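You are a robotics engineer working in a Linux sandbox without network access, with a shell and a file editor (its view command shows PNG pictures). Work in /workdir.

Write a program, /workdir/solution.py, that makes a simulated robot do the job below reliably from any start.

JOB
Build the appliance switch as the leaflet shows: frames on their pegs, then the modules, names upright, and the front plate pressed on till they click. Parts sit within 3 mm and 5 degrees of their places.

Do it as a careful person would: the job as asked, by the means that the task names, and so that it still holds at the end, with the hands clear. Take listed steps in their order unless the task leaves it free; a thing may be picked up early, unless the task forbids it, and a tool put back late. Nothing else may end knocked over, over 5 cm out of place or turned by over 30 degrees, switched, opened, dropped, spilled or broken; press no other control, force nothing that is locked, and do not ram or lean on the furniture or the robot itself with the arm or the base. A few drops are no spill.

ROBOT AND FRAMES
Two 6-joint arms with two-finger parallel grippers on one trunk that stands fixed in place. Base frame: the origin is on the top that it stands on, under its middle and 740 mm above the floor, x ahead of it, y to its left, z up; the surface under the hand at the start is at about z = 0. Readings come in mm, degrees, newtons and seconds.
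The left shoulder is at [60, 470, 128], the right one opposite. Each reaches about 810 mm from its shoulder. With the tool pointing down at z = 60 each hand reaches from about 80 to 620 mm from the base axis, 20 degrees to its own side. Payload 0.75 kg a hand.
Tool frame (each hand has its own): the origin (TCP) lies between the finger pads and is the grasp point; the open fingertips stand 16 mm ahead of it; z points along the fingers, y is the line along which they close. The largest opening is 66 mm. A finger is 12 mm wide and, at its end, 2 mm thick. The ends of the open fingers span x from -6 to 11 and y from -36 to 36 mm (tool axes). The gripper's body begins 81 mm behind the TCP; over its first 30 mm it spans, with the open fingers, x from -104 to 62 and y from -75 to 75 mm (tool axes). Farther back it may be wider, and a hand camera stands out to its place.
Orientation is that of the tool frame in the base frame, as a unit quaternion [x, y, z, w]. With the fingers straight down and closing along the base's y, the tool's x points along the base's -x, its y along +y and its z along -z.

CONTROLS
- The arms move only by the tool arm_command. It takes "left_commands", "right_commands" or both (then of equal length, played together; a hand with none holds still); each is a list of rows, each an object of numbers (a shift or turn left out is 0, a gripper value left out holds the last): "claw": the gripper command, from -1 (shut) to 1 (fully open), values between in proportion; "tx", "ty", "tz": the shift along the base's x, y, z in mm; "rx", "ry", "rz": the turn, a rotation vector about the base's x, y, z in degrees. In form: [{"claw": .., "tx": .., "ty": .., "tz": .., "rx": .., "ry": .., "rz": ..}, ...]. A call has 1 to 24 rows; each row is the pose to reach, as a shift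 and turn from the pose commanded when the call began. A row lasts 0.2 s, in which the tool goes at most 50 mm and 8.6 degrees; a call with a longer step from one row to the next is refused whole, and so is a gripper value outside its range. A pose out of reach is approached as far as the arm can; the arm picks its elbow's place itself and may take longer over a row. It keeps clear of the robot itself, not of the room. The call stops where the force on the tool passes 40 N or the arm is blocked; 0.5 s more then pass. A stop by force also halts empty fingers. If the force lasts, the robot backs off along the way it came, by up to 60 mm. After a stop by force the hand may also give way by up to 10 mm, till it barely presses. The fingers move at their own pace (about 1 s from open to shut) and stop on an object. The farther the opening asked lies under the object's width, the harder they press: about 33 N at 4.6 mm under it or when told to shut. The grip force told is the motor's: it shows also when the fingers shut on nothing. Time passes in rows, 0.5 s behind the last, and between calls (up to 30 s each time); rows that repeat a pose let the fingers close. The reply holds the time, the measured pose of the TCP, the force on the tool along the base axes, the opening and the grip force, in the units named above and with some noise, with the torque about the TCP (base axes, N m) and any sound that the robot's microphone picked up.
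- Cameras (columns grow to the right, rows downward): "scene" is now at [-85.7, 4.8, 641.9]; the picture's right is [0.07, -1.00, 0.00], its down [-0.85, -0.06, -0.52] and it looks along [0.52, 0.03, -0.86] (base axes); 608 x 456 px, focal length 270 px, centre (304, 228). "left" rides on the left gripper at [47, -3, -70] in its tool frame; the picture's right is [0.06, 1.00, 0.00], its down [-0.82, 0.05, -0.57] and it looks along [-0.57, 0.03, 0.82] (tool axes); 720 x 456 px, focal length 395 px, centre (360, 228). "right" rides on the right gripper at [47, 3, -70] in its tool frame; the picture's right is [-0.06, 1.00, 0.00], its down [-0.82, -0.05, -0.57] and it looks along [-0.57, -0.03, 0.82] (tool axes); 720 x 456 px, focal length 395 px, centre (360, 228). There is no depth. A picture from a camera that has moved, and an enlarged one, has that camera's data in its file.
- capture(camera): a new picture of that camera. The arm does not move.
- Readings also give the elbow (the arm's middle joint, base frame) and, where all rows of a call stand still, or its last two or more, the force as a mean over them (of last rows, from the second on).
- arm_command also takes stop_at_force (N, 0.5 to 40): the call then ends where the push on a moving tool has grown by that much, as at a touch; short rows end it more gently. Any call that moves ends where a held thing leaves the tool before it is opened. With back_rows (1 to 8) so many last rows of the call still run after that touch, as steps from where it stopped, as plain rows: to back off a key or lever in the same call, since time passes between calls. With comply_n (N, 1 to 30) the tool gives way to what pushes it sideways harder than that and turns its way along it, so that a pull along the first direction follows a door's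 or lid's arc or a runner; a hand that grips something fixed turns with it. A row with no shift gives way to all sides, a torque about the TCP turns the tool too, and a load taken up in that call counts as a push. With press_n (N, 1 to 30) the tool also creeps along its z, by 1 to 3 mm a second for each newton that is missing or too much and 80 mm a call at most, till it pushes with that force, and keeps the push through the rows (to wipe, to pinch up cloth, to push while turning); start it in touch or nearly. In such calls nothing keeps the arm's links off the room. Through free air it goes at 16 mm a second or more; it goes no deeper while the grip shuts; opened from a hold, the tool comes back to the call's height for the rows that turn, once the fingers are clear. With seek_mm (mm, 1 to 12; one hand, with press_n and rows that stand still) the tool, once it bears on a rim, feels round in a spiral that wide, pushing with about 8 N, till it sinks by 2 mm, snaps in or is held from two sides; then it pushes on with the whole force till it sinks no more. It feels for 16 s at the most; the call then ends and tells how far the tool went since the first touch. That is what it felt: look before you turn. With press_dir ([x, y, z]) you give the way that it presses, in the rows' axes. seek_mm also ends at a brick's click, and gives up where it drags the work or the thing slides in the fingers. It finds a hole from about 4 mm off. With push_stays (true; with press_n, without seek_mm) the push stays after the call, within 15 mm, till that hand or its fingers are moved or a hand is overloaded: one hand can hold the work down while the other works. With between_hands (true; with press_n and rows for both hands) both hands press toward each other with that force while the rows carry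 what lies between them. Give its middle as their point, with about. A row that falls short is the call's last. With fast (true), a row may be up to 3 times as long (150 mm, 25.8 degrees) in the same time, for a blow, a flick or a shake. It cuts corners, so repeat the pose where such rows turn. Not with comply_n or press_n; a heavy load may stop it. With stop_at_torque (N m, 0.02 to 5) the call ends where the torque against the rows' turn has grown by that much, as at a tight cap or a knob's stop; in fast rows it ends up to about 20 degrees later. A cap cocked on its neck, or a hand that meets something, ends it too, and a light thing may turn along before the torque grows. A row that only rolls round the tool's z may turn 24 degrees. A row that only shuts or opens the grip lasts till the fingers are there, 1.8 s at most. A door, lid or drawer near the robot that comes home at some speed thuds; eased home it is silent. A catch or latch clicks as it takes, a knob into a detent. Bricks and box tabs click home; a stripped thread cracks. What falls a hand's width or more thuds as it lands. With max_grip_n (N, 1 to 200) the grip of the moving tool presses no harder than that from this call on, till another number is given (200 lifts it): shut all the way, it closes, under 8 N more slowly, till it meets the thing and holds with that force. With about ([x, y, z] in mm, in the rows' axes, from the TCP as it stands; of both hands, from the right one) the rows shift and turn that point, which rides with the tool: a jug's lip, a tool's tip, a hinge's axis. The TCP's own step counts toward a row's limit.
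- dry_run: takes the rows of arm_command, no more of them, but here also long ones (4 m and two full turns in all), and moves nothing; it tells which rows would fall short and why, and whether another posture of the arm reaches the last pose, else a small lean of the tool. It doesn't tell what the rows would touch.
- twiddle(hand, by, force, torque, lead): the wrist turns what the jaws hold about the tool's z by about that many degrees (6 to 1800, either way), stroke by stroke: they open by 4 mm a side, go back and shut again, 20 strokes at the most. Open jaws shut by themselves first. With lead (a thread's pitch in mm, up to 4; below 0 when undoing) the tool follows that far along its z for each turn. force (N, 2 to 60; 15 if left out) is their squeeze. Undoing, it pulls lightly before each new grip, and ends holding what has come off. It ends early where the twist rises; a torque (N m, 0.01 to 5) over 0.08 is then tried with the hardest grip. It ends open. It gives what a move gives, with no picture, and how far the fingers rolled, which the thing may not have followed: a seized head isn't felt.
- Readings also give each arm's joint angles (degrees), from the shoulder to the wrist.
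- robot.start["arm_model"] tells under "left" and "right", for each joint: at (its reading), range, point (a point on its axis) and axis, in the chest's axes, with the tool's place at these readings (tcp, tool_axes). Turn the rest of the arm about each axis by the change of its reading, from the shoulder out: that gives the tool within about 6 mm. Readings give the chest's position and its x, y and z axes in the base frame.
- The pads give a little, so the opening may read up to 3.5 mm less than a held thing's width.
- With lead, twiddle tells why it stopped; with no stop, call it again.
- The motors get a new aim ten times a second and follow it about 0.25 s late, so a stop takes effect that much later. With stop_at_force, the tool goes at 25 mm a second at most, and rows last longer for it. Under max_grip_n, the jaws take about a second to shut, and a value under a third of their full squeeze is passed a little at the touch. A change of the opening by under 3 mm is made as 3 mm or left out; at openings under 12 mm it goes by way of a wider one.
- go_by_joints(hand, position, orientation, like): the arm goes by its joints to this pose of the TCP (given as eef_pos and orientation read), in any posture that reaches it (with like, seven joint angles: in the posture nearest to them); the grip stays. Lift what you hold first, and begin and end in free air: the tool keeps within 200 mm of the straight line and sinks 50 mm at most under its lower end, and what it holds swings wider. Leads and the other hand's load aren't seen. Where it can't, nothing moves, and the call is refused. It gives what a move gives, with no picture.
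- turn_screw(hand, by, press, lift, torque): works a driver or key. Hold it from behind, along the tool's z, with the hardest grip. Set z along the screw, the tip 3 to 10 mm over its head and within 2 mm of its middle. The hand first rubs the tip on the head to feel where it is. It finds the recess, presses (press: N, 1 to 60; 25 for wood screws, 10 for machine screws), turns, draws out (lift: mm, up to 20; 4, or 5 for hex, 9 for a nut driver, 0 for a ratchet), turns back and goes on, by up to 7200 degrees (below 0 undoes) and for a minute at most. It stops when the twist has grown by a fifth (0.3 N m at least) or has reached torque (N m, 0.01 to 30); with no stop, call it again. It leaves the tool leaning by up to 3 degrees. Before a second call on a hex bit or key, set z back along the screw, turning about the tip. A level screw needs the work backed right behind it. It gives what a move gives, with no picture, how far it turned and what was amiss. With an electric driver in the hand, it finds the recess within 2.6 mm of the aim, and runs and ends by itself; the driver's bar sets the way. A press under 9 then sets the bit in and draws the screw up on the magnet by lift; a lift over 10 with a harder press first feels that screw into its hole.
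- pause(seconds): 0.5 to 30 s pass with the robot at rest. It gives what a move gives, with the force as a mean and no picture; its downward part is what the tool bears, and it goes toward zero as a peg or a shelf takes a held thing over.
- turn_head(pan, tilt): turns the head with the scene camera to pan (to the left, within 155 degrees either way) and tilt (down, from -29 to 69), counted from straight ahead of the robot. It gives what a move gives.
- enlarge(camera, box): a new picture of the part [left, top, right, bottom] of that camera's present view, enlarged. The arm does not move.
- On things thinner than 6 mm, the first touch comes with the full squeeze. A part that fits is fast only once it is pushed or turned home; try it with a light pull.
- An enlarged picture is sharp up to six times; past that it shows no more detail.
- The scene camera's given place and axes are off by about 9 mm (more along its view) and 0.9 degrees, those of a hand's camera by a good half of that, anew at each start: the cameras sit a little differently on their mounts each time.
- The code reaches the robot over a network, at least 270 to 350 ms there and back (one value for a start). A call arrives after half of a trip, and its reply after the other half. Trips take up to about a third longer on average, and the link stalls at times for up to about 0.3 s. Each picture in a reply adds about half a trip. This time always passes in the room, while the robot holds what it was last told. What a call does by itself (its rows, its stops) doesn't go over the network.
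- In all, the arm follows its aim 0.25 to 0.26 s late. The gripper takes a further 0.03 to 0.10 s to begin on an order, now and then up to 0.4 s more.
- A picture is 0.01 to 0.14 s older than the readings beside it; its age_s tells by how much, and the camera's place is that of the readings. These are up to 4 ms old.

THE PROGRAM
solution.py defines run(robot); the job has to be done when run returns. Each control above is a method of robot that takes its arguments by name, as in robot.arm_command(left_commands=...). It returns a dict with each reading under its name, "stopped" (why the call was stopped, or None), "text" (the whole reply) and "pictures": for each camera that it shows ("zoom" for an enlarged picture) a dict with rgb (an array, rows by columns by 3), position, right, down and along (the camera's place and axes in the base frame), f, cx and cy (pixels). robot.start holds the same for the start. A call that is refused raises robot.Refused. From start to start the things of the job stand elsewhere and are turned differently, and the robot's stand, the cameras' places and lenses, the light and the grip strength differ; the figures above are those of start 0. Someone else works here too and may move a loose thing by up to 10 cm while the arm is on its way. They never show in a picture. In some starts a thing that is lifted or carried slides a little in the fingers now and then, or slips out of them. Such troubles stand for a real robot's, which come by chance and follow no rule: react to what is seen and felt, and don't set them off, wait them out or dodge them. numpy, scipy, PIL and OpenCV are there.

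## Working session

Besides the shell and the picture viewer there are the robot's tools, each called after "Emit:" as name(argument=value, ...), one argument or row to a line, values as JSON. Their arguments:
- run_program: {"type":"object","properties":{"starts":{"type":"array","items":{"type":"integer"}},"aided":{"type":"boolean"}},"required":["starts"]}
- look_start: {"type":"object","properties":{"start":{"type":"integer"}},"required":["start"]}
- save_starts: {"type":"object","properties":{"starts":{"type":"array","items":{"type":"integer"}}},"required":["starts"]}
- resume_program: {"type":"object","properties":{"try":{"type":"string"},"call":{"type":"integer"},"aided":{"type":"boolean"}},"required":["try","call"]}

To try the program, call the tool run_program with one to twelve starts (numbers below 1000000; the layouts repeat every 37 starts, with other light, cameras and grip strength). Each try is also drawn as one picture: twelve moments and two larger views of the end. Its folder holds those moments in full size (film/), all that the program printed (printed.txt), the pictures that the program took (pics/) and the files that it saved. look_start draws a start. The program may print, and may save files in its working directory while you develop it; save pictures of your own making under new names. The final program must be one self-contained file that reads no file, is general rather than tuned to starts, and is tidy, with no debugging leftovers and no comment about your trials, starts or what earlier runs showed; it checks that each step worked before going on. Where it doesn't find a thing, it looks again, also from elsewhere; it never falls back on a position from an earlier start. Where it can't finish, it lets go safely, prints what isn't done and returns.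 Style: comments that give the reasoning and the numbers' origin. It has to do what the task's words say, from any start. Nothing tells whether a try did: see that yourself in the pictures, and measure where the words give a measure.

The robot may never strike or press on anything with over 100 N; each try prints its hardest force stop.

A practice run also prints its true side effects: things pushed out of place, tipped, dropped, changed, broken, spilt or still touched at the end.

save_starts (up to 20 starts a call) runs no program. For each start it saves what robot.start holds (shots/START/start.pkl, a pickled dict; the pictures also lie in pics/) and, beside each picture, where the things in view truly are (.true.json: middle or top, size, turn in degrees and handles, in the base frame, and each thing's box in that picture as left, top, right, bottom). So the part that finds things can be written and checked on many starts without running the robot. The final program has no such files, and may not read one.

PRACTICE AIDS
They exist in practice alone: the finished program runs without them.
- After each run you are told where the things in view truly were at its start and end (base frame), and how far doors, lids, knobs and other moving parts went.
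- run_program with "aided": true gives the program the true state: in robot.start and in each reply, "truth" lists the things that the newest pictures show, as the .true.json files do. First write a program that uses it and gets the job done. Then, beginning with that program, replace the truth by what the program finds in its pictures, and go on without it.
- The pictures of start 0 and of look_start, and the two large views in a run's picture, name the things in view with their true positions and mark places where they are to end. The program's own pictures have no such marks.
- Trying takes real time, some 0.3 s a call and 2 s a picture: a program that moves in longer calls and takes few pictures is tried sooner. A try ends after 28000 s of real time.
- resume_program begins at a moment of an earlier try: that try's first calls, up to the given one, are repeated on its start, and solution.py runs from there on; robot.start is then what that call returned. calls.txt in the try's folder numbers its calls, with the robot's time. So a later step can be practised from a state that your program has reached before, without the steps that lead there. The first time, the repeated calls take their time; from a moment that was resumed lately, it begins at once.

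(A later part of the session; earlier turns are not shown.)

Emit:
run_program(
  starts=[100,101,102,103,104,105,106,107,108,109,110,111],
)

```text
start 100: the program ran to its end; ended at 1127 s after 582 calls; force stops 0; side effects: none; picture: runs/029_start100/film.png
truly, at the start (base frame, mm): grid frame middle [145.0, 99.0, 4.0], turned -86.0 degrees; grid frame middle [293.0, 149.0, 12.0], turned -87.0 degrees; red switch module middle [377.0, -352.0, 20.0], turned -77.0 degrees; fuse module middle [235.0, -196.0, 12.0], turned 87.0 degrees; black switch module middle [344.0, -202.0, 20.0], turned -84.0 degrees; fuse module middle [153.0, -225.0, 18.0], turned -91.0 degrees; blue switch module middle [337.0, -413.0, 12.0], turned -101.0 degrees; fuse module middle [298.0, -278.0, 18.0], turned -61.0 degrees; green switch module middle [379.0, -281.0, 20.0], turned -104.0 degrees; fuse module middle [206.0, -348.0, 18.0], turned -115.0 degrees; brass front plate middle [333.0, 387.0, 8.0], turned -128.0 degrees; grid switch leaflet middle [560.0, -95.0, 133.0], turned -103.0 degrees
truly, at the end (base frame, mm): red switch module middle [319.0, -23.0, 52.0], turned -90.0 degrees; fuse module middle [259.0, -23.0, 51.0], turned 90.0 degrees; black switch module middle [319.0, -48.0, 52.0], turned -90.0 degrees; fuse module middle [259.0, -48.0, 51.0], turned -90.0 degrees; blue switch module middle [319.0, -73.0, 52.0], turned -90.0 degrees; fuse module middle [259.0, -73.0, 51.0], turned -90.0 degrees; green switch module middle [319.0, -98.0, 52.0], turned -90.0 degrees; fuse module middle [259.0, -97.0, 51.0], turned -90.0 degrees; brass front plate middle [290.0, -60.0, 54.0], turned -90.0 degrees; valve actuator middle [265.0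, 825.0, 26.0], turned -90.0 degrees
fuse 3: the fingers shut to 44 mm, not 34
fuse 3: the right arm stopped in row 4 (right hand): the held thing left the tool; the commanded pose is now the measured one
The switch is built.

start 101: the program ran to its end; ended at 1287 s after 627 calls; force stops 0; side effects: none; picture: runs/029_start101/film.png
truly, at the start (base frame, mm): grid frame middle [150.0, 96.0, 4.0], turned -109.0 degrees; grid frame middle [314.0, 147.0, 12.0], turned -90.0 degrees; red switch module middle [337.0, -354.0, 20.0], turned -75.0 degrees; fuse module middle [188.0, -233.0, 18.0], turned -100.0 degrees; black switch module middle [339.0, -219.0, 20.0], turned -123.0 degrees; fuse module middle [255.0, -246.0, 12.0], turned 105.0 degrees; blue switch module middle [448.0, -393.0, 12.0], turned -85.0 degrees; fuse module middle [164.0, -346.0, 18.0], turned -108.0 degrees; green switch module middle [373.0, -275.0, 20.0], turned -87.0 degrees; fuse module middle [240.0, -361.0, 12.0], turned -11.0 degrees; brass front plate middle [253.0, 348.0, 8.0], turned 62.0 degrees; grid switch leaflet middle [543.0, -111.0, 133.0], turned -87.0 degrees; valve actuator middle [265.0, 825.0, 26.0], turned -90.0 degrees
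truly, at the end (base frame, mm): red switch module middle [321.0, -22.0, 52.0], turned -90.0 degrees; fuse module middle [261.0, -23.0, 51.0], turned -90.0 degrees; black switch module middle [321.0, -48.0, 52.0], turned -90.0 degrees; fuse module middle [260.0, -72.0, 51.0], turned -90.0 degrees; blue switch module middle [320.0, -73.0, 52.0], turned -91.0 degrees; fuse module middle [261.0, -47.0, 51.0], turned -91.0 degrees; green switch module middle [320.0, -98.0, 52.0], turned -90.0 degrees; fuse module middle [259.0, -97.0, 51.0], turned 89.0 degrees; brass front plate middle [290.0, -60.0, 54.0], turned 90.0 degrees; valve actuator middle [265.0, 825.0, 26.0], turned -90.0 degrees
The switch is built.

start 102: the program ran to its end; ended at 970 s after 511 calls; force stops 0; side effects: none; picture: runs/029_start102/film.png
truly, at the start (base frame, mm): grid frame middle [95.0, 198.0, 4.0], turned -88.0 degrees; grid frame middle [194.0, 268.0, 11.0], turned -81.0 degrees; red switch module middle [367.0, -300.0, 20.0], turned -79.0 degrees; fuse module middle [115.0, -148.0, 18.0], turned -94.0 degrees; black switch module middle [314.0, -165.0, 20.0], turned -84.0 degrees; fuse module middle [215.0, -240.0, 12.0], turned -72.0 degrees; blue switch module middle [407.0, -376.0, 20.0], turned -85.0 degrees; fuse module middle [286.0, -305.0, 18.0], turned -97.0 degrees; green switch module middle [300.0, -232.0, 12.0], turned 71.0 degrees; fuse module middle [197.0, -311.0, 18.0], turned -94.0 degrees; brass front plate middle [345.0, 428.0, 8.0], turned -79.0 degrees; grid switch leaflet middle [504.0, -22.0, 133.0], turned -87.0 degrees; insulating tape middle [590.0, -510.0, 10.0], turned -90.0 degrees
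truly, at the end (base frame, mm): red switch module middle [270.0, 27.0, 52.0], turned -90.0 degrees; fuse module middle [210.0, 27.0, 51.0], turned -90.0 degrees; black switch module middle [269.0, 2.0, 52.0], turned -90.0 degrees; fuse module middle [209.0, 2.0, 51.0], turned 90.0 degrees; blue switch module middle [269.0, -22.0, 52.0], turned -90.0 degrees; fuse module middle [210.0, -22.0, 51.0], turned -90.0 degrees; green switch module middle [269.0, -47.0, 52.0], turned -89.0 degrees; fuse module middle [209.0, -47.0, 51.0], turned -90.0 degrees; brass front plate middle [240.0, -10.0, 54.0], turned -90.0 degrees; insulating tape middle [590.0, -510.0, 10.0], turned -90.0 degrees
The switch is built.

start 103: the program ran to its end; ended at 965 s after 525 calls; force stops 0; side effects: none; picture: runs/029_start103/film.png
truly, at the start (base frame, mm): grid frame middle [151.0, 262.0, 4.0], turned -91.0 degrees; grid frame middle [345.0, 265.0, 12.0], turned -90.0 degrees; red switch module middle [332.0, -230.0, 20.0], turned -79.0 degrees; fuse module middle [251.0, -101.0, 18.0], turned -75.0 degrees; black switch module middle [348.0, -110.0, 12.0], turned 21.0 degrees; fuse module middle [175.0, -99.0, 18.0], turned -100.0 degrees; blue switch module middle [449.0, -317.0, 20.0], turned -76.0 degrees; fuse module middle [227.0, -199.0, 18.0], turned -68.0 degrees; green switch module middle [354.0, -179.0, 20.0], turned -88.0 degrees; fuse module middle [298.0, -341.0, 18.0], turned -118.0 degrees; brass front plate middle [301.0, 455.0, 8.0], turned 118.0 degrees; grid switch leaflet middle [518.0, -41.0, 133.0], turned -93.0 degrees
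truly, at the end (base frame, mm): red switch module middle [319.0, 77.0, 52.0], turned -90.0 degrees; fuse module middle [260.0, 77.0, 51.0], turned -90.0 degrees; black switch module middle [319.0, 52.0, 52.0], turned -90.0 degrees; fuse module middle [261.0, 52.0, 51.0], turned -90.0 degrees; blue switch module middle [319.0, 27.0, 52.0], turned -90.0 degrees; fuse module middle [260.0, 27.0, 51.0], turned -90.0 degrees; green switch module middle [319.0, 2.0, 52.0], turned -90.0 degrees; fuse module middle [261.0, 2.0, 50.0], turned -90.0 degrees; brass front plate middle [290.0, 40.0, 54.0], turned 90.0 degrees
front plate: the plate is no longer where it was
The switch is built.

start 104: the program ran to its end; ended at 997 s after 517 calls; force stops 0; side effects: none; picture: runs/029_start104/film.png
truly, at the start (base frame, mm): grid frame middle [259.0, 197.0, 12.0], turned -88.0 degrees; grid frame middle [362.0, 131.0, 12.0], turned -98.0 degrees; red switch module middle [435.0, -325.0, 20.0], turned -109.0 degrees; fuse module middle [249.0, -222.0, 18.0], turned -63.0 degrees; black switch module middle [366.0, -199.0, 12.0], turned 63.0 degrees; fuse module middle [180.0, -301.0, 18.0], turned -88.0 degrees; blue switch module middle [393.0, -411.0, 20.0], turned -52.0 degrees; fuse module middle [267.0, -336.0, 18.0], turned -67.0 degrees; green switch module middle [350.0, -290.0, 12.0], turned -152.0 degrees; fuse module middle [261.0, -452.0, 18.0], turned -89.0 degrees; brass front plate middle [281.0, 400.0, 8.0], turned -3.0 degrees; grid switch leaflet middle [558.0, -7.0, 133.0], turned -82.0 degrees; insulating tape middle [640.0, -560.0, 10.0], turned -90.0 degrees
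truly, at the end (base frame, mm): red switch module middle [321.0, -23.0, 52.0], turned -90.0 degrees; fuse module middle [259.0, -22.0, 51.0], turned -90.0 degrees; black switch module middle [320.0, -47.0, 52.0], turned -90.0 degrees; fuse module middle [260.0, -47.0, 50.0], turned -90.0 degrees; blue switch module middle [320.0, -72.0, 52.0], turned -90.0 degrees; fuse module middle [260.0, -72.0, 51.0], turned -90.0 degrees; green switch module middle [319.0, -97.0, 52.0], turned -90.0 degrees; fuse module middle [260.0, -97.0, 51.0], turned -90.0 degrees; brass front plate middle [290.0, -60.0, 54.0], turned -90.0 degrees; valve actuator middle [265.0, 825.0, 26.0], turned -90.0 degrees
The switch is built.

start 105: the program ran to its end; ended at 1094 s after 559 calls; force stops 0; side effects: none; picture: runs/029_start105/film.png
truly, at the start (base frame, mm): grid frame middle [173.0, 180.0, 4.0], turned -118.0 degrees; grid frame middle [382.0, 168.0, 10.0], turned -88.0 degrees; red switch module middle [473.0, -259.0, 12.0], turned 19.0 degrees; fuse module middle [199.0, -208.0, 18.0], turned -110.0 degrees; black switch module middle [436.0, -193.0, 20.0], turned -60.0 degrees; fuse module middle [176.0, -262.0, 18.0], turned -108.0 degrees; blue switch module middle [382.0, -361.0, 20.0], turned -92.0 degrees; green switch module middle [395.0, -303.0, 20.0], turned -99.0 degrees; brass front plate middle [302.0, 401.0, 8.0], turned 172.0 degrees; grid switch leaflet middle [600.0, 10.0, 133.0], turned -97.0 degrees
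truly, at the end (base frame, mm): red switch module middle [319.0, -22.0, 52.0], turned -90.0 degrees; fuse module middle [261.0, -22.0, 50.0], turned -90.0 degrees; black switch module middle [320.0, -47.0, 52.0], turned -90.0 degrees; fuse module middle [260.0, -72.0, 51.0], turned -90.0 degrees; blue switch module middle [320.0, -72.0, 52.0], turned -90.0 degrees; fuse module middle [260.0, -97.0, 51.0], turned 90.0 degrees; green switch module middle [319.0, -97.0, 52.0], turned -90.0 degrees; fuse module middle [261.0, -48.0, 50.0], turned -90.0 degrees; brass front plate middle [290.0, -60.0, 54.0], turned 90.0 degrees; valve actuator middle [265.0, 825.0, 26.0], turned -90.0 degrees
The switch is built.

start 106: the program ran to its end; ended at 1338 s after 695 calls; force stops 0; side effects: none; picture: runs/029_start106/film.png
truly, at the start (base frame, mm): grid frame middle [128.0, 260.0, 4.0], turned -101.0 degrees; grid frame middle [301.0, 332.0, 12.0], turned -92.0 degrees; red switch module middle [445.0, -161.0, 20.0], turned -62.0 degrees; fuse module middle [228.0, -68.0, 12.0], turned -87.0 degrees; black switch module middle [384.0, -89.0, 20.0], turned -87.0 degrees; fuse module middle [190.0, -131.0, 12.0], turned 81.0 degrees; blue switch module middle [419.0, -277.0, 20.0], turned -96.0 degrees; fuse module middle [137.0, -63.0, 18.0], turned -80.0 degrees; green switch module middle [360.0, -171.0, 20.0], turned -116.0 degrees; fuse module middle [129.0, -263.0, 18.0], turned -82.0 degrees; brass front plate middle [415.0, 535.0, 8.0], turned 147.0 degrees; grid switch leaflet middle [518.0, 184.0, 133.0], turned -86.0 degrees
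truly, at the end (base frame, mm): red switch module middle [319.0, 127.0, 52.0], turned -90.0 degrees; fuse module middle [261.0, 77.0, 51.0], turned -90.0 degrees; black switch module middle [320.0, 102.0, 52.0], turned -90.0 degrees; fuse module middle [260.0, 52.0, 51.0], turned 90.0 degrees; blue switch module middle [319.0, 77.0, 52.0], turned -90.0 degrees; fuse module middle [260.0, 127.0, 51.0], turned -90.0 degrees; green switch module middle [320.0, 52.0, 52.0], turned -90.0 degrees; fuse module middle [260.0, 102.0, 50.0], turned -90.0 degrees; brass front plate middle [290.0, 90.0, 54.0], turned 90.0 degrees; grid switch leaflet middle [518.0, 184.0, 133.0], turned -86.0 degrees
The switch is built.

start 107: the program ran to its end; ended at 1011 s after 526 calls; force stops 0; side effects: none; picture: runs/029_start107/film.png
truly, at the start (base frame, mm): grid frame middle [149.0, 286.0, 9.0], turned -75.0 degrees; grid frame middle [295.0, 265.0, 12.0], turned -90.0 degrees; red switch module middle [295.0, -233.0, 20.0], turned -80.0 degrees; fuse module middle [113.0, -128.0, 12.0], turned 9.0 degrees; black switch module middle [336.0, -126.0, 12.0], turned -106.0 degrees; fuse module middle [217.0, -188.0, 18.0], turned -101.0 degrees; blue switch module middle [291.0, -289.0, 20.0], turned -90.0 degrees; fuse module middle [166.0, -247.0, 18.0], turned -125.0 degrees; green switch module middle [327.0, -181.0, 20.0], turned -83.0 degrees; fuse module middle [188.0, -311.0, 18.0], turned -106.0 degrees; brass front plate middle [310.0, 426.0, 8.0], turned -91.0 degrees; grid switch leaflet middle [519.0, -74.0, 133.0], turned -91.0 degrees
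truly, at the end (base frame, mm): red switch module middle [270.0, 77.0, 52.0], turned -90.0 degrees; fuse module middle [209.0, 3.0, 51.0], turned 90.0 degrees; black switch module middle [269.0, 52.0, 52.0], turned -90.0 degrees; fuse module middle [209.0, 77.0, 51.0], turned -90.0 degrees; blue switch module middle [270.0, 28.0, 52.0], turned -90.0 degrees; fuse module middle [210.0, 52.0, 51.0], turned -90.0 degrees; green switch module middle [270.0, 3.0, 52.0], turned -90.0 degrees; fuse module middle [209.0, 28.0, 51.0], turned -90.0 degrees; brass front plate middle [240.0, 40.0, 54.0], turned -90.0 degrees; insulating tape middle [590.0, -460.0, 10.0], turned -90.0 degrees
The switch is built.

start 108: the program ran to its end; ended at 1150 s after 587 calls; force stops 0; side effects: none; picture: runs/029_start108/film.png
truly, at the start (base frame, mm): grid frame middle [164.0, 248.0, 11.0], turned -87.0 degrees; grid frame middle [325.0, 233.0, 9.0], turned -88.0 degrees; red switch module middle [318.0, -253.0, 20.0], turned -68.0 degrees; fuse module middle [129.0, -104.0, 18.0], turned -67.0 degrees; black switch module middle [326.0, -119.0, 12.0], turned -3.0 degrees; fuse module middle [218.0, -119.0, 12.0], turned 84.0 degrees; blue switch module middle [367.0, -333.0, 20.0], turned -113.0 degrees; fuse module middle [273.0, -194.0, 18.0], turned -85.0 degrees; green switch module middle [346.0, -181.0, 20.0], turned -78.0 degrees; fuse module middle [96.0, -180.0, 12.0], turned 11.0 degrees; brass front plate middle [409.0, 497.0, 8.0], turned 168.0 degrees; grid switch leaflet middle [519.0, -43.0, 133.0], turned -97.0 degrees
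truly, at the end (base frame, mm): red switch module middle [271.0, 77.0, 52.0], turned -90.0 degrees; fuse module middle [210.0, 52.0, 51.0], turned -90.0 degrees; black switch module middle [271.0, 52.0, 52.0], turned -90.0 degrees; fuse module middle [209.0, 27.0, 51.0], turned 90.0 degrees; blue switch module middle [270.0, 27.0, 52.0], turned -90.0 degrees; fuse module middle [210.0, 77.0, 51.0], turned -90.0 degrees; green switch module middle [270.0, 2.0, 52.0], turned -90.0 degrees; fuse module middle [209.0, 2.0, 51.0], turned 90.0 degrees; brass front plate middle [240.0, 40.0, 54.0], turned 90.0 degrees; insulating tape middle [590.0, -460.0, 10.0], turned -90.0 degrees
green switch: the green is no longer where it was
fuse 1: there is no clear way for the left arm
The switch is built.

start 109: the program ran to its end; ended at 1186 s after 626 calls; force stops 0; side effects: none; picture: runs/029_start109/film.png
truly, at the start (base frame, mm): grid frame middle [109.0, 141.0, 4.0], turned -95.0 degrees; grid frame middle [295.0, 165.0, 12.0], turned -90.0 degrees; red switch module middle [391.0, -346.0, 20.0], turned -61.0 degrees; fuse module middle [184.0, -225.0, 12.0], turned 17.0 degrees; black switch module middle [325.0, -212.0, 20.0], turned -112.0 degrees; fuse module middle [217.0, -294.0, 18.0], turned -95.0 degrees; blue switch module middle [299.0, -344.0, 20.0], turned -84.0 degrees; fuse module middle [159.0, -364.0, 12.0], turned 4.0 degrees; green switch module middle [323.0, -272.0, 20.0], turned -96.0 degrees; fuse module middle [97.0, -315.0, 12.0], turned 177.0 degrees; brass front plate middle [324.0, 361.0, 8.0], turned 135.0 degrees; grid switch leaflet middle [482.0, -67.0, 133.0], turned -92.0 degrees
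truly, at the end (base frame, mm): red switch module middle [271.0, -23.0, 52.0], turned -90.0 degrees; fuse module middle [210.0, -48.0, 51.0], turned -90.0 degrees; black switch module middle [271.0, -48.0, 52.0], turned -90.0 degrees; fuse module middle [211.0, -23.0, 51.0], turned -90.0 degrees; blue switch module middle [271.0, -73.0, 52.0], turned -90.0 degrees; fuse module middle [210.0, -98.0, 51.0], turned 90.0 degrees; green switch module middle [271.0, -98.0, 52.0], turned -90.0 degrees; fuse module middle [210.0, -73.0, 51.0], turned 89.0 degrees; brass front plate middle [240.0, -60.0, 54.0], turned 90.0 degrees; insulating tape middle [590.0, -560.0, 10.0], turned -90.0 degrees; valve actuator middle [215.0, 825.0, 26.0], turned -90.0 degrees
red switch: the red is no longer where it was
The switch is built.

start 110: the program ran to its end; ended at 1153 s after 588 calls; force stops 0; side effects: none; picture: runs/029_start110/film.png
truly, at the start (base frame, mm): grid frame middle [91.0, 157.0, 4.0], turned -58.0 degrees; grid frame middle [351.0, 229.0, 8.0], turned -90.0 degrees; red switch module middle [390.0, -214.0, 20.0], turned -110.0 degrees; fuse module middle [88.0, -119.0, 18.0], turned -114.0 degrees; black switch module middle [319.0, -159.0, 12.0], turned -157.0 degrees; fuse module middle [158.0, -165.0, 12.0], turned -98.0 degrees; blue switch module middle [392.0, -288.0, 20.0], turned -80.0 degrees; fuse module middle [86.0, -208.0, 18.0], turned -130.0 degrees; green switch module middle [286.0, -263.0, 20.0], turned -73.0 degrees; fuse module middle [192.0, -372.0, 18.0], turned -115.0 degrees; brass front plate middle [401.0, 451.0, 8.0], turned -84.0 degrees; grid switch leaflet middle [527.0, 101.0, 133.0], turned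 -81.0 degrees
truly, at the end (base frame, mm): red switch module middle [270.0, 27.0, 52.0], turned -90.0 degrees; fuse module middle [209.0, 27.0, 51.0], turned -90.0 degrees; black switch module middle [270.0, 2.0, 52.0], turned -90.0 degrees; fuse module middle [209.0, -23.0, 51.0], turned 90.0 degrees; blue switch module middle [271.0, -23.0, 52.0], turned -90.0 degrees; fuse module middle [209.0, 2.0, 51.0], turned -90.0 degrees; green switch module middle [271.0, -48.0, 52.0], turned -90.0 degrees; fuse module middle [209.0, -48.0, 51.0], turned -90.0 degrees; brass front plate middle [240.0, -10.0, 54.0], turned -90.0 degrees; insulating tape middle [590.0, -510.0, 10.0], turned -90.0 degrees
The switch is built.

start 111: the program ran to its end; ended at 956 s after 481 calls; force stops 0; side effects: none; picture: runs/029_start111/film.png
truly, at the start (base frame, mm): grid frame middle [153.0, 73.0, 4.0], turned -92.0 degrees; grid frame middle [376.0, 179.0, 12.0], turned -93.0 degrees; red switch module middle [445.0, -231.0, 20.0], turned -48.0 degrees; black switch module middle [352.0, -193.0, 20.0], turned -92.0 degrees; fuse module middle [311.0, -260.0, 18.0], turned -48.0 degrees; blue switch module middle [454.0, -378.0, 20.0], turned -98.0 degrees; fuse module middle [297.0, -326.0, 18.0], turned -82.0 degrees; green switch module middle [453.0, -288.0, 20.0], turned -80.0 degrees; fuse module middle [261.0, -399.0, 18.0], turned -78.0 degrees; brass front plate middle [281.0, 399.0, 8.0], turned 30.0 degrees; grid switch leaflet middle [587.0, 53.0, 133.0], turned -79.0 degrees
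truly, at the end (base frame, mm): red switch module middle [319.0, -23.0, 52.0], turned -90.0 degrees; fuse module middle [259.0, -48.0, 51.0], turned -90.0 degrees; black switch module middle [319.0, -48.0, 52.0], turned -90.0 degrees; fuse module middle [259.0, -22.0, 51.0], turned -90.0 degrees; blue switch module middle [319.0, -73.0, 52.0], turned -90.0 degrees; fuse module middle [259.0, -73.0, 51.0], turned -90.0 degrees; green switch module middle [319.0, -98.0, 52.0], turned -90.0 degrees; fuse module middle [259.0, -98.0, 51.0], turned -90.0 degrees; brass front plate middle [290.0, -60.0, 54.0], turned 90.0 degrees; valve actuator middle [265.0, 825.0, 26.0], turned -90.0 degrees
The switch is built.
```

View /workdir/runs/029_start100/film.png

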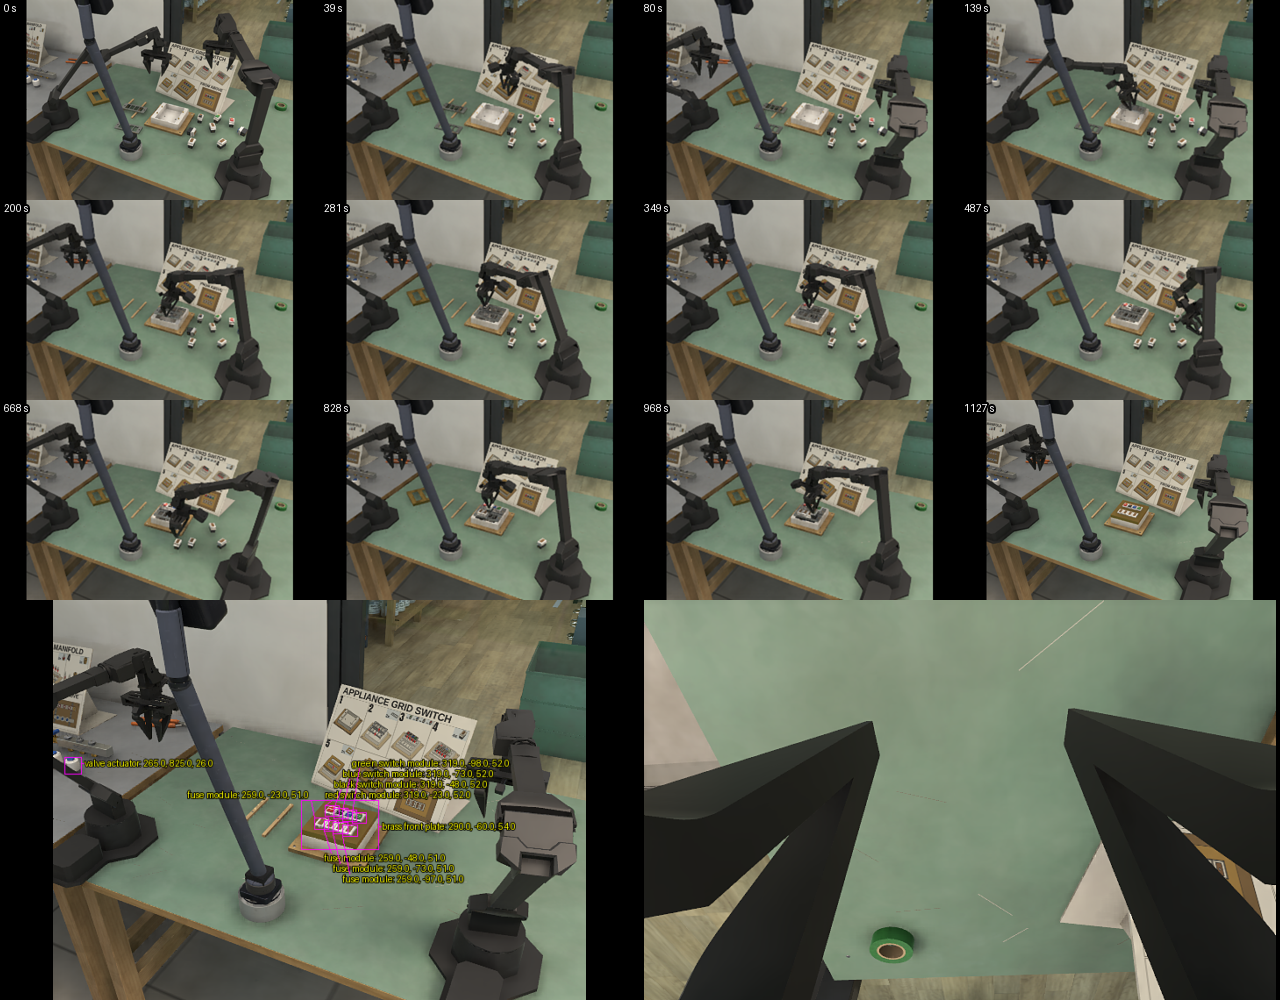

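```bash
cd /workdir; ls runs/029_start100 runs/029_start100/film; ls runs/029_start100/pics | tail -8; grep -n -i "fuse" solution.py | head -60
```

```text
runs/029_start100:
calls.txt
film
film.png
pics
printed.txt
solution.py

runs/029_start100/film:
00_0s.png
01_39s.png
02_80s.png
03_139s.png
04_200s.png
05_281s.png
06_349s.png
07_487s.png
08_668s.png
09_828s.png
10_968s.png
11_1127s.png
601_left.json
601_left.png
612_left.json
612_left.png
618_right.json
618_right.png
635_right.json
635_right.png
1:"""Builds the appliance grid switch: two frames, four switches, four fuses and the front plate.
197:SHAPES.update(fuse=BLANK + [block(0, 0, 6, 12.5, HEAD, 14.3, "brown"),
664:    A switch has its rocker at one end and its lamp at the other; a fuse is brown at both.
678:                     + [(misfit(-1, "brown") + misfit(1, "brown"), "fuse", 1)])
935:        except self.robot.Refused as refusal:
936:            raise Trouble("a move of the %s arm was refused: %s" % (self.name, refusal))
1156:    """The frames, the switches in the far row, the fuses in the near row, then the plate."""
1161:    fuses = [Slot("fuse %d" % i, "fuse", at - Y * ROW, near) for i, at in enumerate(windows, 1)]
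1162:    return [far, near] + switches + fuses + [Slot("front plate", "plate", (0, 0, 0))]
```

```bash
cd /workdir; for s in 100 101 102 103; do ls runs/029_start$s/pics/*.png | tail -4; tail -12 runs/029_start$s/calls.txt | cut -c1-150; done; sed -n '/^def run/,$p' solution.py
```

```text
runs/029_start100/pics/601_left.png
runs/029_start100/pics/612_left.png
runs/029_start100/pics/618_right.png
runs/029_start100/pics/635_right.png
571 1101.1 s arm_command
572 1103.2 s arm_command
573 1105.2 s arm_command
574 1107.4 s arm_command
575 1109.5 s arm_command
576 1111.6 s arm_command
577 1113.7 s arm_command
578 1115.5 s arm_command
579 1117.2 s arm_command
580 1117.6 s capture
581 1124.5 s arm_command
582 1126.7 s arm_command
runs/029_start101/pics/650_left.png
runs/029_start101/pics/661_left.png
runs/029_start101/pics/666_right.png
runs/029_start101/pics/684_right.png
616 1260.9 s arm_command
617 1263.0 s arm_command
618 1265.1 s arm_command
619 1267.2 s arm_command
620 1269.3 s arm_command
621 1271.4 s arm_command
622 1273.5 s arm_command
623 1275.4 s arm_command
624 1277.3 s arm_command
625 1277.8 s capture
626 1284.7 s arm_command
627 1286.8 s arm_command
runs/029_start102/pics/530_left.png
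runs/029_start102/pics/542_left.png
runs/029_start102/pics/547_left.png
runs/029_start102/pics/564_left.png
500 945.1 s arm_command
501 947.2 s arm_command
502 949.2 s arm_command
503 951.3 s arm_command
504 953.4 s arm_command
505 955.5 s arm_command
506 957.6 s arm_command
507 959.6 s arm_command
508 961.5 s arm_command
509 963.1 s arm_command
510 963.5 s capture
511 969.3 s arm_command
runs/029_start103/pics/540_left.png
runs/029_start103/pics/552_left.png
runs/029_start103/pics/556_left.png
runs/029_start103/pics/578_left.png
514 941.3 s arm_command
515 943.4 s arm_command
516 945.3 s arm_command
517 947.4 s arm_command
518 949.4 s arm_command
519 951.4 s arm_command
520 953.4 s arm_command
521 955.4 s arm_command
522 957.2 s arm_command
523 958.8 s arm_command
524 959.1 s capture
525 964.5 s arm_command
def run(robot):
    job = Job(robot)
    job.build()
    missing = [slot.name for slot in job.slots if not slot.home]
    print("Not done: " + ", ".join(missing) if missing else "The switch is built.")
```

```bash
cd /workdir; cat > w/ends.py <<'E'
import sys,glob,cv2,numpy as np
run=sys.argv[1]
ds=sorted(glob.glob('/workdir/runs/%s_start*'%run),key=lambda d:int(d.split('start')[1]))
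ims=[]
for d in ds:
    f=sorted(glob.glob(d+'/pics/*.png'),key=lambda p:int(p.split('/')[-1].split('_')[0]))[-1]
    im=cv2.imread(f); im=im[0:400,130:590]
    cv2.putText(im,d.split('start')[1],(5,25),0,0.9,(0,255,255),2); ims.append(im)
while len(ims)%4: ims.append(np.zeros_like(ims[0]))
cv2.imwrite('/workdir/w/a.png',np.vstack([np.hstack(ims[i:i+4]) for i in range(0,len(ims),4)]))
E
python3 w/ends.py 029
```

```text
(no output)
```

View /workdir/w/a.png

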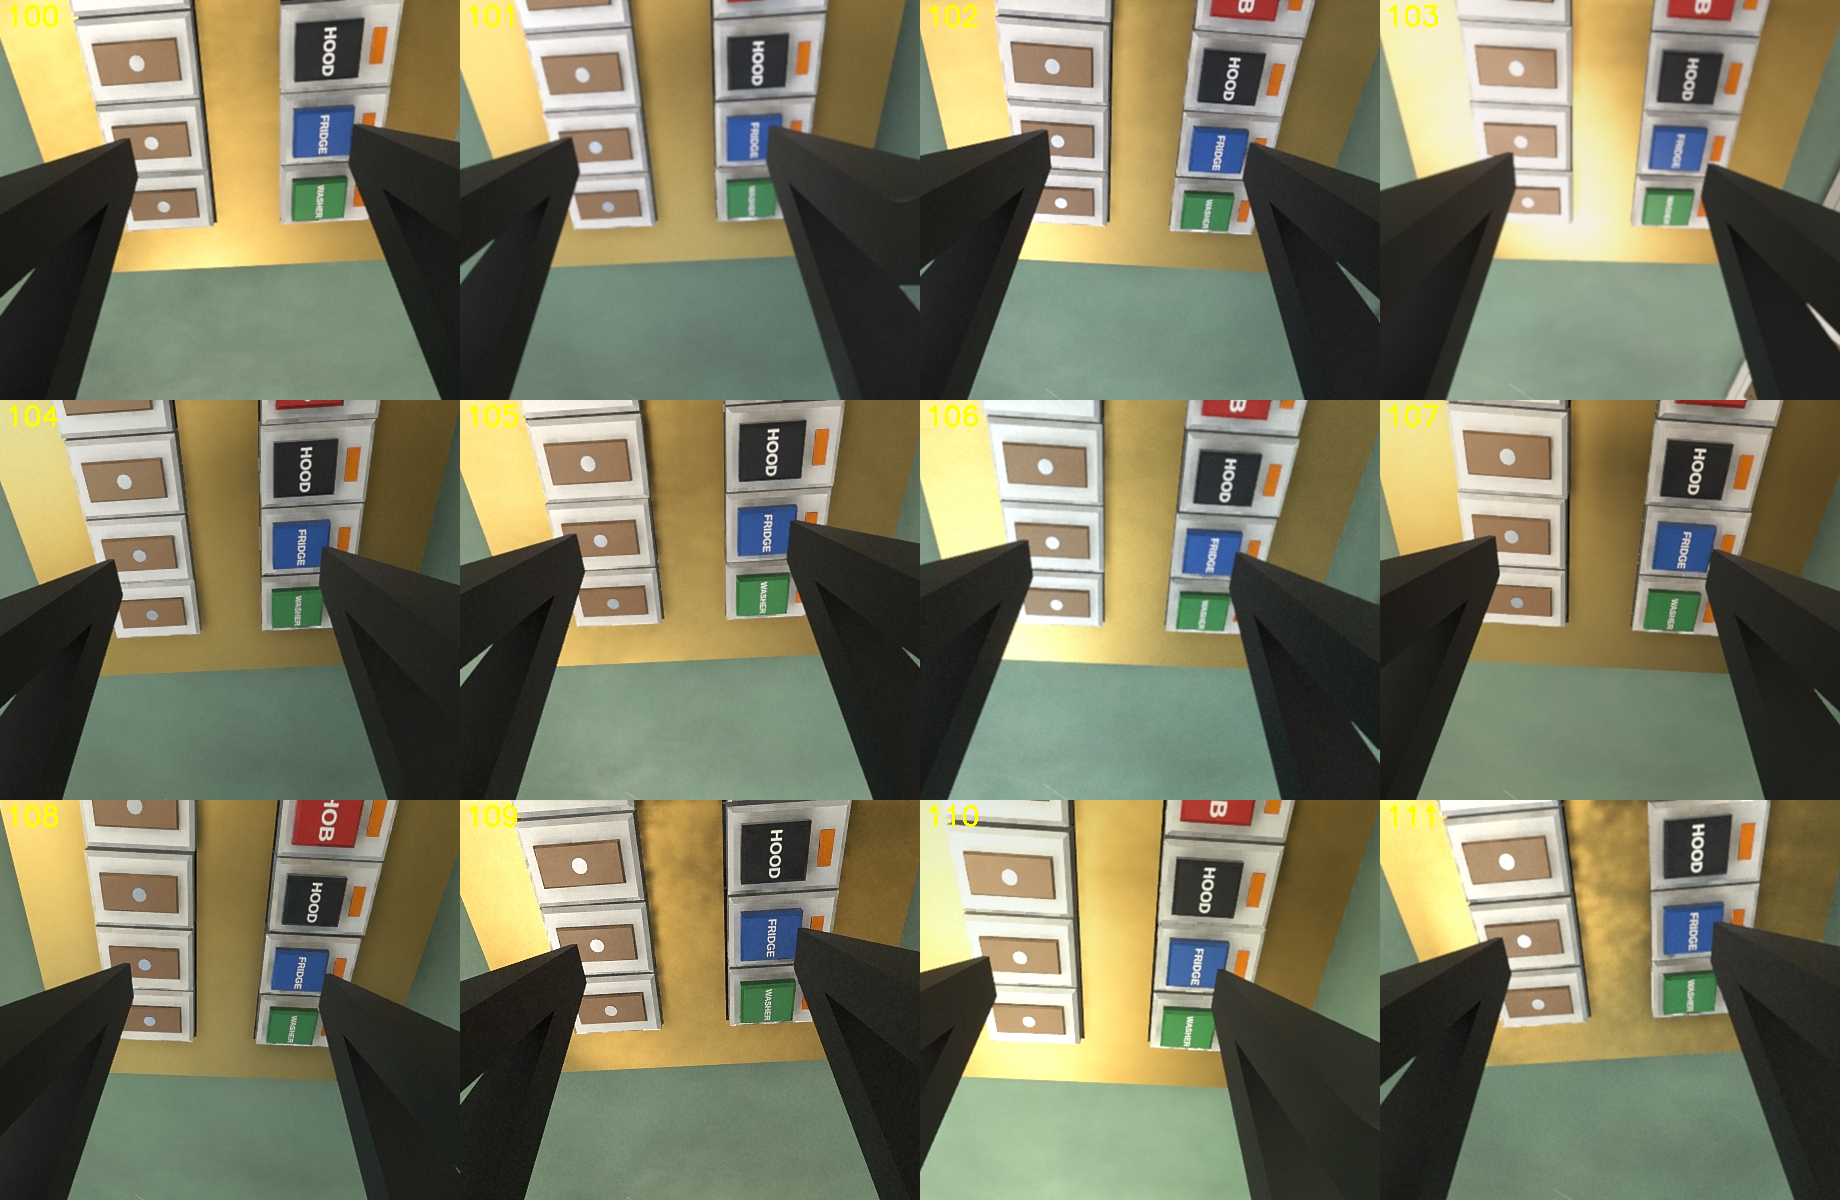

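```bash
cd /workdir; ls runs/029_start100/pics/*.png | sed 's/.*\///' | tr '\n' ' '; echo; cat runs/029_start100/printed.txt; sed -n 400,500p runs/029_start100/calls.txt | tr '\n' ';'
```

```text
000_left.png 000_right.png 000_scene.png 004_left.png 006_left.png 009_left.png 011_left.png 016_right.png 019_right.png 022_right.png 026_right.png 029_right.png 031_right.png 034_right.png 038_left.png 040_left.png 043_left.png 045_left.png 048_left.png 050_left.png 053_left.png 055_left.png 059_left.png 071_left.png 075_left.png 079_left.png 097_left.png 104_right.png 111_right.png 115_right.png 119_right.png 135_right.png 138_right.png 146_right.png 151_right.png 155_right.png 177_right.png 181_right.png 191_right.png 194_right.png 198_right.png 220_right.png 223_right.png 241_right.png 247_right.png 256_right.png 262_right.png 276_right.png 281_right.png 290_right.png 295_right.png 309_right.png 311_right.png 318_right.png 322_right.png 326_right.png 342_right.png 345_right.png 354_right.png 358_right.png 360_right.png 382_right.png 386_right.png 395_right.png 399_right.png 403_right.png 425_right.png 428_right.png 436_right.png 440_right.png 444_right.png 465_right.png 468_right.png 476_right.png 481_right.png 485_right.png 503_right.png 508_right.png 526_right.png 543_right.png 545_right.png 552_right.png 555_right.png 559_right.png 577_right.png 581_left.png 592_left.png 597_left.png 601_left.png 612_left.png 618_right.png 635_right.png 
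fuse 3: the fingers shut to 44 mm, not 34
fuse 3: the right arm stopped in row 4 (right hand): the held thing left the tool; the commanded pose is now the measured one
The switch is built.
400 770.8 s arm_command;401 772.9 s arm_command;402 775.0 s arm_command;403 777.1 s arm_command;404 779.1 s arm_command;405 781.2 s arm_command;406 783.4 s arm_command;407 785.5 s arm_command;408 787.6 s arm_command;409 789.6 s arm_command;410 791.7 s arm_command;411 793.8 s arm_command;412 796.0 s arm_command;413 797.6 s arm_command;414 799.7 s arm_command;415 801.5 s arm_command;416 801.9 s capture;417 803.9 s arm_command;418 807.8 s arm_command;419 808.2 s capture;420 810.3 s arm_command;421 812.7 s arm_command;422 814.2 s arm_command;423 815.6 s arm_command;424 817.2 s arm_command;425 819.2 s arm_command;426 821.0 s arm_command;427 821.4 s capture;428 823.7 s arm_command;429 827.6 s arm_command;430 829.1 s arm_command;431 829.5 s capture;432 832.7 s arm_command;433 834.2 s arm_command;434 835.7 s arm_command;435 836.0 s capture;436 838.5 s arm_command;437 840.0 s arm_command;438 841.5 s arm_command;439 843.5 s arm_command;440 845.6 s arm_command;441 847.6 s arm_command;442 849.7 s arm_command;443 851.8 s arm_command;444 853.9 s arm_command;445 856.0 s arm_command;446 858.1 s arm_command;447 860.1 s arm_command;448 862.2 s arm_command;449 864.3 s arm_command;450 866.0 s arm_command;451 868.1 s arm_command;452 869.9 s arm_command;453 870.3 s capture;454 872.2 s arm_command;455 874.2 s arm_command;456 875.6 s arm_command;457 876.0 s capture;458 879.1 s arm_command;459 880.5 s arm_command;460 882.9 s arm_command;461 884.5 s arm_command;462 886.0 s arm_command;463 887.8 s arm_command;464 889.9 s arm_command;465 892.0 s arm_command;466 894.0 s arm_command;467 896.1 s arm_command;468 897.2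 s arm_command;469 899.3 s arm_command;470 900.8 s arm_command;471 902.3 s arm_command;472 908.0 s arm_command;473 910.0 s arm_command;474 911.5 s arm_command;475 911.8 s capture;476 914.7 s arm_command;477 916.2 s arm_command;478 918.5 s arm_command;479 920.0 s arm_command;480 921.6 s arm_command;481 923.4 s arm_command;482 925.4 s arm_command;483 927.6 s arm_command;484 929.7 s arm_command;485 931.8 s arm_command;486 933.8 s arm_command;487 935.5 s arm_command;488 937.6 s arm_command;489 939.4 s arm_command;490 940.8 s arm_command;491 941.1 s capture;492 945.9 s arm_command;493 946.2 s capture;494 948.4 s arm_command;495 949.8 s arm_command;496 952.1 s arm_command;497 953.5 s arm_command;498 955.5 s arm_command;499 957.5 s arm_command;500 957.9 s capture;
```

```bash
cd /workdir; sed -n '/^class Job/,$p' solution.py
```

```text
class Job(Planner):
    def __init__(self, robot):
        super().__init__(robot)
        self.hold = None        # the hold in use
        self.part = None        # the part in the fingers, if any
        self.held = None        # that part's pose in the tool's axes
        self.surveys = self.knocks = 0
        self.dropped = False    # whether a part has ever got away from the fingers

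    def forget_clicks(self):
        self.left.clicked = self.right.clicked = False

    @property
    def load(self):
        return moved(SHAPES[self.part.kind], self.held)

    def look_at_held(self):
        """Sees how the part sits in the fingers now; it may slide and tip between them."""
        arm, shape = self.hold.arm, SHAPES[self.part.kind]
        picture, T, things = arm.look(), arm.T, self.things()
        prior = belief((4, 1.5, 4, 2, 8, 3), T[:3, :3])
        match = refine(picture, shape, T @ self.held, prior, things)
        if match.score < 0.65:
            guesses = [T @ pose(TIP + Z * slide, rot(Y * tip)) @ pose(-TIP) @ self.held
                       for slide in (0, 4) for tip in (-12, 0, 12)]
            match = max(match, search(picture, shape, guesses, 6, prior, things),
                        key=lambda match: match.score)
        if match.score > 0.42:
            self.held = inv(T) @ match.T
        elif not self.gripping():   # in the hand's shade a white part may well not show
            raise Trouble("the %s is not in the fingers" % self.part.kind)
        picture.blockers += moved(shape, T @ self.held)
        return picture

    def entry(self):
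        """How far above its seat the held part first meets something: a frame its pegs, a module
        the frame, and the fingertips that reach through the plate the modules' heads."""
        if self.part.family == "plate":
            tips = apply(inv(self.held), [TIP - 5 * X, TIP + 5 * X])
            return FRAME_TOP + HEAD - tips[:, 2].min()
        return PEG if self.part.family == "frame" else BODY

    def sight_assembly(self, picture, slot, last=None):
        """The box's pose as this picture has it, and as judged by the slot's row alone, since
        a frame has 0.9 mm of play on its pegs, as much as a module may miss its window by."""
        shape, cover = self.assembly(slot), moved(slot.solids, self.box if last is None else last)
        if last is None:
            match = search(picture, shape, [self.box], 9, belief((4, 4, 3, 0.7, 0.7, 0.7)), cover)
        else:
            match = refine(picture, shape, last, belief((1.5, 1.5, 1, 0.4, 0.4, 0.4)), cover)
        if match.score < 0.3:
            if last is None:
                self.box_seen = False
                raise Trouble("the box is not seen from over the %s's place" % slot.name)
            match.T = last
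        if slot.frame is None:
            return match.T, match.T
        row = [solid for other in self.slots if slot.frame in (other, other.frame)
               and other is not slot for solid in other.solids]
        fine = refine(picture, row, match.T, belief((0.7, 0.7, 0.3, 0.2, 0.2, 0.5)),
                      moved(BOX, match.T) + cover, reaches=(4, 3, 2.5, 2))
        return match.T, fine.T

    def close_on(self, T):
        """Brings the open fingers along their own line to tool pose T, and shuts them."""
        arm, grip = self.hold.arm, self.hold.grip
        arm.move(T @ pose((0, 0, -16)), 1.5, 15, tries=3)
        arm.move(T, 1.0, 5, tries=3, touching=True)
        if arm.off(T) > 3.5:
            raise Trouble("the fingers do not get round the part")
        arm.open_to(0)
        if not self.gripping():
            raise Trouble("the fingers shut to %.0f mm, not %.0f" % (arm.opening, grip.width))

    def gripping(self):
        """The pads give, so the opening reads up to 3.5 mm less than the part's width."""
        return -4.5 < self.hold.arm.opening - self.hold.grip.width < 2

    def let_go(self):
        """Takes the load off, opens a little and draws the fingers back along their own line."""
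        arm = self.hold.arm
        self.part = None
        arm.push(0 * Z, arm.q)
        T = arm.T
        if arm.opening > 5:
            arm.open_to(max(arm.opening, self.hold.grip.loose))
        arm.move(T @ pose((0, 0, -14)), 4, 5, tries=1, touching=True)
        arm.move(T @ BACK, 8, tries=1)

    def take(self, hold, part):
        """Picks a part up, unless a close look shows that it isn't as planned for."""
        arm, shape = self.use(hold.arm), SHAPES[part.kind]
        part.failed.append(hold)
        self.travel(arm, part.T @ hold.tool @ BACK, opening=hold.grip.wide)
        picture, things = arm.look(), self.things(part)
        match = search(picture, shape, [part.T], 16, belief((8, 8, 4, 2, 2, 5)), things)
        # A poor fit means that the part was moved, or lies otherwise than it seemed from afar.
        if match.score < SURE + 0.1 and part.T[2, 3] < BOX_TOP:
            kind, other = recognise(picture, part.family, footprint(part.T), things)
            if other.score > max(match.score + 0.08, SURE):
                part.kind, part.T = kind, other.T
                return False
        change = gap(match.T, part.T)
        if match.score < 0.48:
            self.loose = []
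            raise Trouble("the %s is no longer where it was" % part.kind)
        planned = part.kind, self.pick_cost(hold, part, things)
        # Most of the change is the arm's own error hereabouts, which the neighbours share.
        for other in self.loose:
            if norm((other.T - match.T)[:3, 3]) < 110 and norm(change[:3]) < 15:
                other.T = shifted(other.T, change[:3])
        part.T = match.T
        if part.family == "module" and part.upright:
            kind, T = identify(picture, part.T)
            if kind == "module":
                if part.kind == "module":
                    raise Trouble("a module's face is not made out")
            elif kind != part.kind or angle(T[:3, 0], part.T[:3, 0]) > 90:
                part.kind, part.T, part.failed = kind, T, []
                return False
        if norm(change[3:]) > 12 or self.pick_cost(hold, part, self.things(part)) > planned[1] + 5:
            part.failed.pop()
            return False
        self.hold, T = hold, part.T @ hold.tool
        self.close_on(T)
        self.loose.remove(part)
        self.part, self.held = part, inv(hold.tool)
        arm.move(shifted(T, Z * 10), 4, 5, tries=1, touching=True)
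        arm.move(shifted(T, Z * 28), 6, 12, tries=1)
        self.look_at_held()
        return True

    def set_down(self, place):
        """Stands the held part on the bench, feeling its way down for the last 9 mm."""
        arm, part = self.hold.arm, self.part
        self.travel(arm, shifted(place @ inv(self.held), Z * 25), self.load)
        self.look_at_held()
        T = place @ inv(self.held)
        arm.move(shifted(T, Z * 9), 2, 8, tries=2)
        if lower(arm, T, -12) > 9:
            arm.move(shifted(T, Z * 30), 6, 8, tries=1, touching=True)
            self.bare[np.linalg.norm(GRID - place[:2, 3], axis=-1) < 60] = 0
            raise Trouble("something lies where the %s was to be set down" % part.kind)
        part.T, part.failed, part.moves = arm.T @ self.held, [], part.moves + 1
        self.loose.append(part)
        self.let_go()

    def insert(self, slot, goal):
        """Lines the held part up over its slot by pictures, and lowers it; where it meets a rim
        it is lifted and lined up again."""
        arm, part, entry = self.hold.arm, self.part, self.entry()
        local = inv(self.box) @ goal
        self.forget_clicks()
        self.travel(arm, shifted(goal @ inv(self.held), Z * (entry + 28)), self.load, 2)
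        box, row = self.sight_assembly(self.look_at_held(), slot)
        for aside in DITHER:
            arm.move(shifted(row @ local @ inv(self.held), Z * (entry + 4)), 1.2, 8, tries=3)
            box, row = self.sight_assembly(self.look_at_held(), slot, box)
            T, entry = row @ pose((*aside, 0)) @ local @ inv(self.held), self.entry()
            arm.move(shifted(T, Z * (entry + 2)), 0.6, 3, tries=6)
            if part.family == "plate":
                break
            floor = entry - 5 if part.family == "module" else 1.5
            if lower(arm, T, floor) > floor:
                press(arm, T, 12, floor)
            if height(arm, T) < floor + 1:
                break
            arm.follow([shifted(T, Z * (entry + 4))], touching=True)
        else:
            raise Trouble("the %s does not go in" % slot.name)
        slot.filled, self.part = True, None
        if part.family == "module":
            press(arm, T, FIRM, -4)
        self.let_go()
        self.inspect(arm, slot, box)

    def inspect(self, arm, slot, box=None):
        """Measures how a slot's part sits. One that is off its place counts as loose again."""
        picture, shape = arm.look(), SHAPES[slot.kind]
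        slot.home = slot.kind != "frame" and (self.left.clicked or self.right.clicked)
        box, row = self.sight_assembly(picture, slot, box)
        lifts = (0,) if slot.home else LIFTS[family_of(slot.kind)]
        match = search(picture, shape, [shifted(row @ slot.nominal, Z * lift) for lift in lifts], 6,
                       belief((3, 3, 4, 3, 3, 3)), moved(self.assembly(slot), box))
        off = gap(inv(row) @ match.T, slot.nominal)
        # A module may lean in its window. A plate that has caught on the chamfer of an outer
        # module's head leans by 4 degrees; it gets one press to slide down before it is taken off.
        aside, tilt = (5, 15) if slot.frame else (2.5, 7 if len(slot.tried) < 2 else 4)
        seen = match.score > 0.4
        in_line = seen and norm(off[:2]) < aside and norm(off[3:]) < tilt
        if slot.kind == "frame":
            slot.home = in_line and off[2] < 2 and norm(off[3:]) < 2.5
        elif not slot.home and len(slot.tried) > 4 and in_line and off[2] < 1.2:
            print("%s: it sits flush after the hardest presses, but no click was heard" % slot.name)
            slot.home = True
        if slot.home:
            slot.local = slot.nominal
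        elif slot.kind != "frame" and in_line:
            slot.local = inv(row) @ match.T
        elif slot.frame is not None and not seen and len(slot.tried) < 2:
            slot.local = shifted(slot.nominal, Z * 8)   # where a module rests before its click
        else:
            slot.filled, slot.local, slot.tried, self.dropped = False, slot.nominal, [], True
            if seen:
                self.loose.append(Part(slot.kind, match.T))
            raise Trouble("the %s does not sit right" % slot.name)
        return row

    def push_home(self, slot):
        """Checks a part that is in its slot and presses it: the plate with shut fingers on its
        middle bar, a module by the ends of its head, so that its rocker isn't touched."""
        grip = SHUT if slot.kind == "plate" else FITTING[family_of(slot.kind)][0]
        holds = self.fitting_holds(slot, [grip])
        if not holds:
            raise Trouble("no arm reaches the %s" % slot.name)
        _, hold, goal = min(holds, key=lambda option: option[0] + 4 * sum(
            option[1].resembles(other) for other in slot.tried))
        slot.tried.append(hold)
        arm, tool = self.use(hold.arm), inv(self.box @ slot.nominal) @ goal @ hold.tool
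        self.travel(arm, self.box @ slot.local @ tool @ BACK, opening=grip.wide, within=2)
        row = self.inspect(arm, slot)
        if slot.home:
            return
        self.hold, T = hold, row @ slot.nominal @ tool
        if slot.kind == "plate":
            arm.open_to(0)
            arm.move(shifted(T, Z * (slot.local[2, 3] + 6)), 1.2, 8)
            lower(arm, T, -3)
        else:
            self.close_on(row @ slot.local @ tool)
        press(arm, T, FIRM + 8 * len(slot.tried), -4)
        self.let_go()
        arm.open_to(grip.wide)
        self.inspect(arm, slot)

    def advance(self, slot):
        """Does the next thing for a slot."""
        if not self.box_seen:
            # A box that a dropped part covers isn't found anew; each step sights it in any case.
            self.box_seen = self.box is not None
            return self.find_box()
        if slot.filled:
            return self.push_home(slot)
        # What lies on the box has to go first; a module of unknown kind may turn out to be the one.
        family = family_of(slot.kind)
        parts = [part for part in self.loose if part.family == family]
        parts = ([part for part in parts if part.T[2, 3] > BOX_TOP]
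                 or [part for part in parts if part.kind == slot.kind]
                 or [part for part in parts if part.kind == "module"])
        # Nothing more is fitted while a dropped part may lie unseen in the way.
        if not parts or self.dropped and self.missing(family):
            self.surveys += 1
            return self.survey(self.surveys - 1)
        part = min(parts, key=lambda part: (len(part.failed), not part.upright,
                                            norm((part.T - self.box)[:2, 3])))
        direct = self.plan_fitting(part, slot) if part.kind in (slot.kind, "module") else None
        shift = None if direct and direct[0] < 5 else self.plan_shifting(part, slot)
        # Each setting down is a further risk, and counts the more the oftener it has been done.
        if direct and (not shift or direct[0] < shift[0] + 3 + 3 * part.moves):
            if self.take(direct[1], part):
                self.insert(slot, direct[2])
        elif not shift:
            self.loose = []
            raise Trouble("no hold was found for the %s" % part.kind)
        elif self.take(shift[1], part):
            self.set_down(shift[2])

    def recover(self, slot):
        """Empties the hand. After trouble with a load things aren't as listed, so the list goes."""
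        if self.part is None:
            return self.let_go()
        self.hold.arm.open_to(0)
        if self.gripping():
            plan = self.plan_shifting(self.part, slot, self.hold)
            self.set_down(plan[2] if plan else self.part.T)
            self.loose = []
        else:
            self.loose, self.dropped = [], True
            self.let_go()

    def attempt(self, step, slot):
        """Runs a step with empty hands, and tells whether it went without trouble."""
        try:
            if self.hold is not None:
                self.recover(slot)
                self.hold = None
            step(slot)
            self.hold = None
            return True
        except Trouble as trouble:
            print("%s: %s" % (slot.name, trouble))
            self.knocks += isinstance(trouble, Knock) and not slot.filled
            return False

    def withdraw(self, _slot):
        for arm in self.arms:
            self.park(arm)

    def build(self):
        """Frames, modules, plate. Within each stage the order is free, so a slot that gives trouble
        waits for the next round, when what lay in its part's way may be gone."""
        for family in ("frame", "module", "plate"):
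            stage = [slot for slot in self.slots if family_of(slot.kind) == family]
            for slot in stage * ROUNDS:
                self.forget_clicks()
                for _ in range(PASSES):
                    if not slot.home and self.knocks < KNOCKS:
                        self.attempt(self.advance, slot)
            if not all(slot.home for slot in stage):
                break
        for _ in range(PASSES):
            if self.attempt(self.withdraw, stage[-1]):
                break


def run(robot):
    job = Job(robot)
    job.build()
    missing = [slot.name for slot in job.slots if not slot.home]
    print("Not done: " + ", ".join(missing) if missing else "The switch is built.")
```

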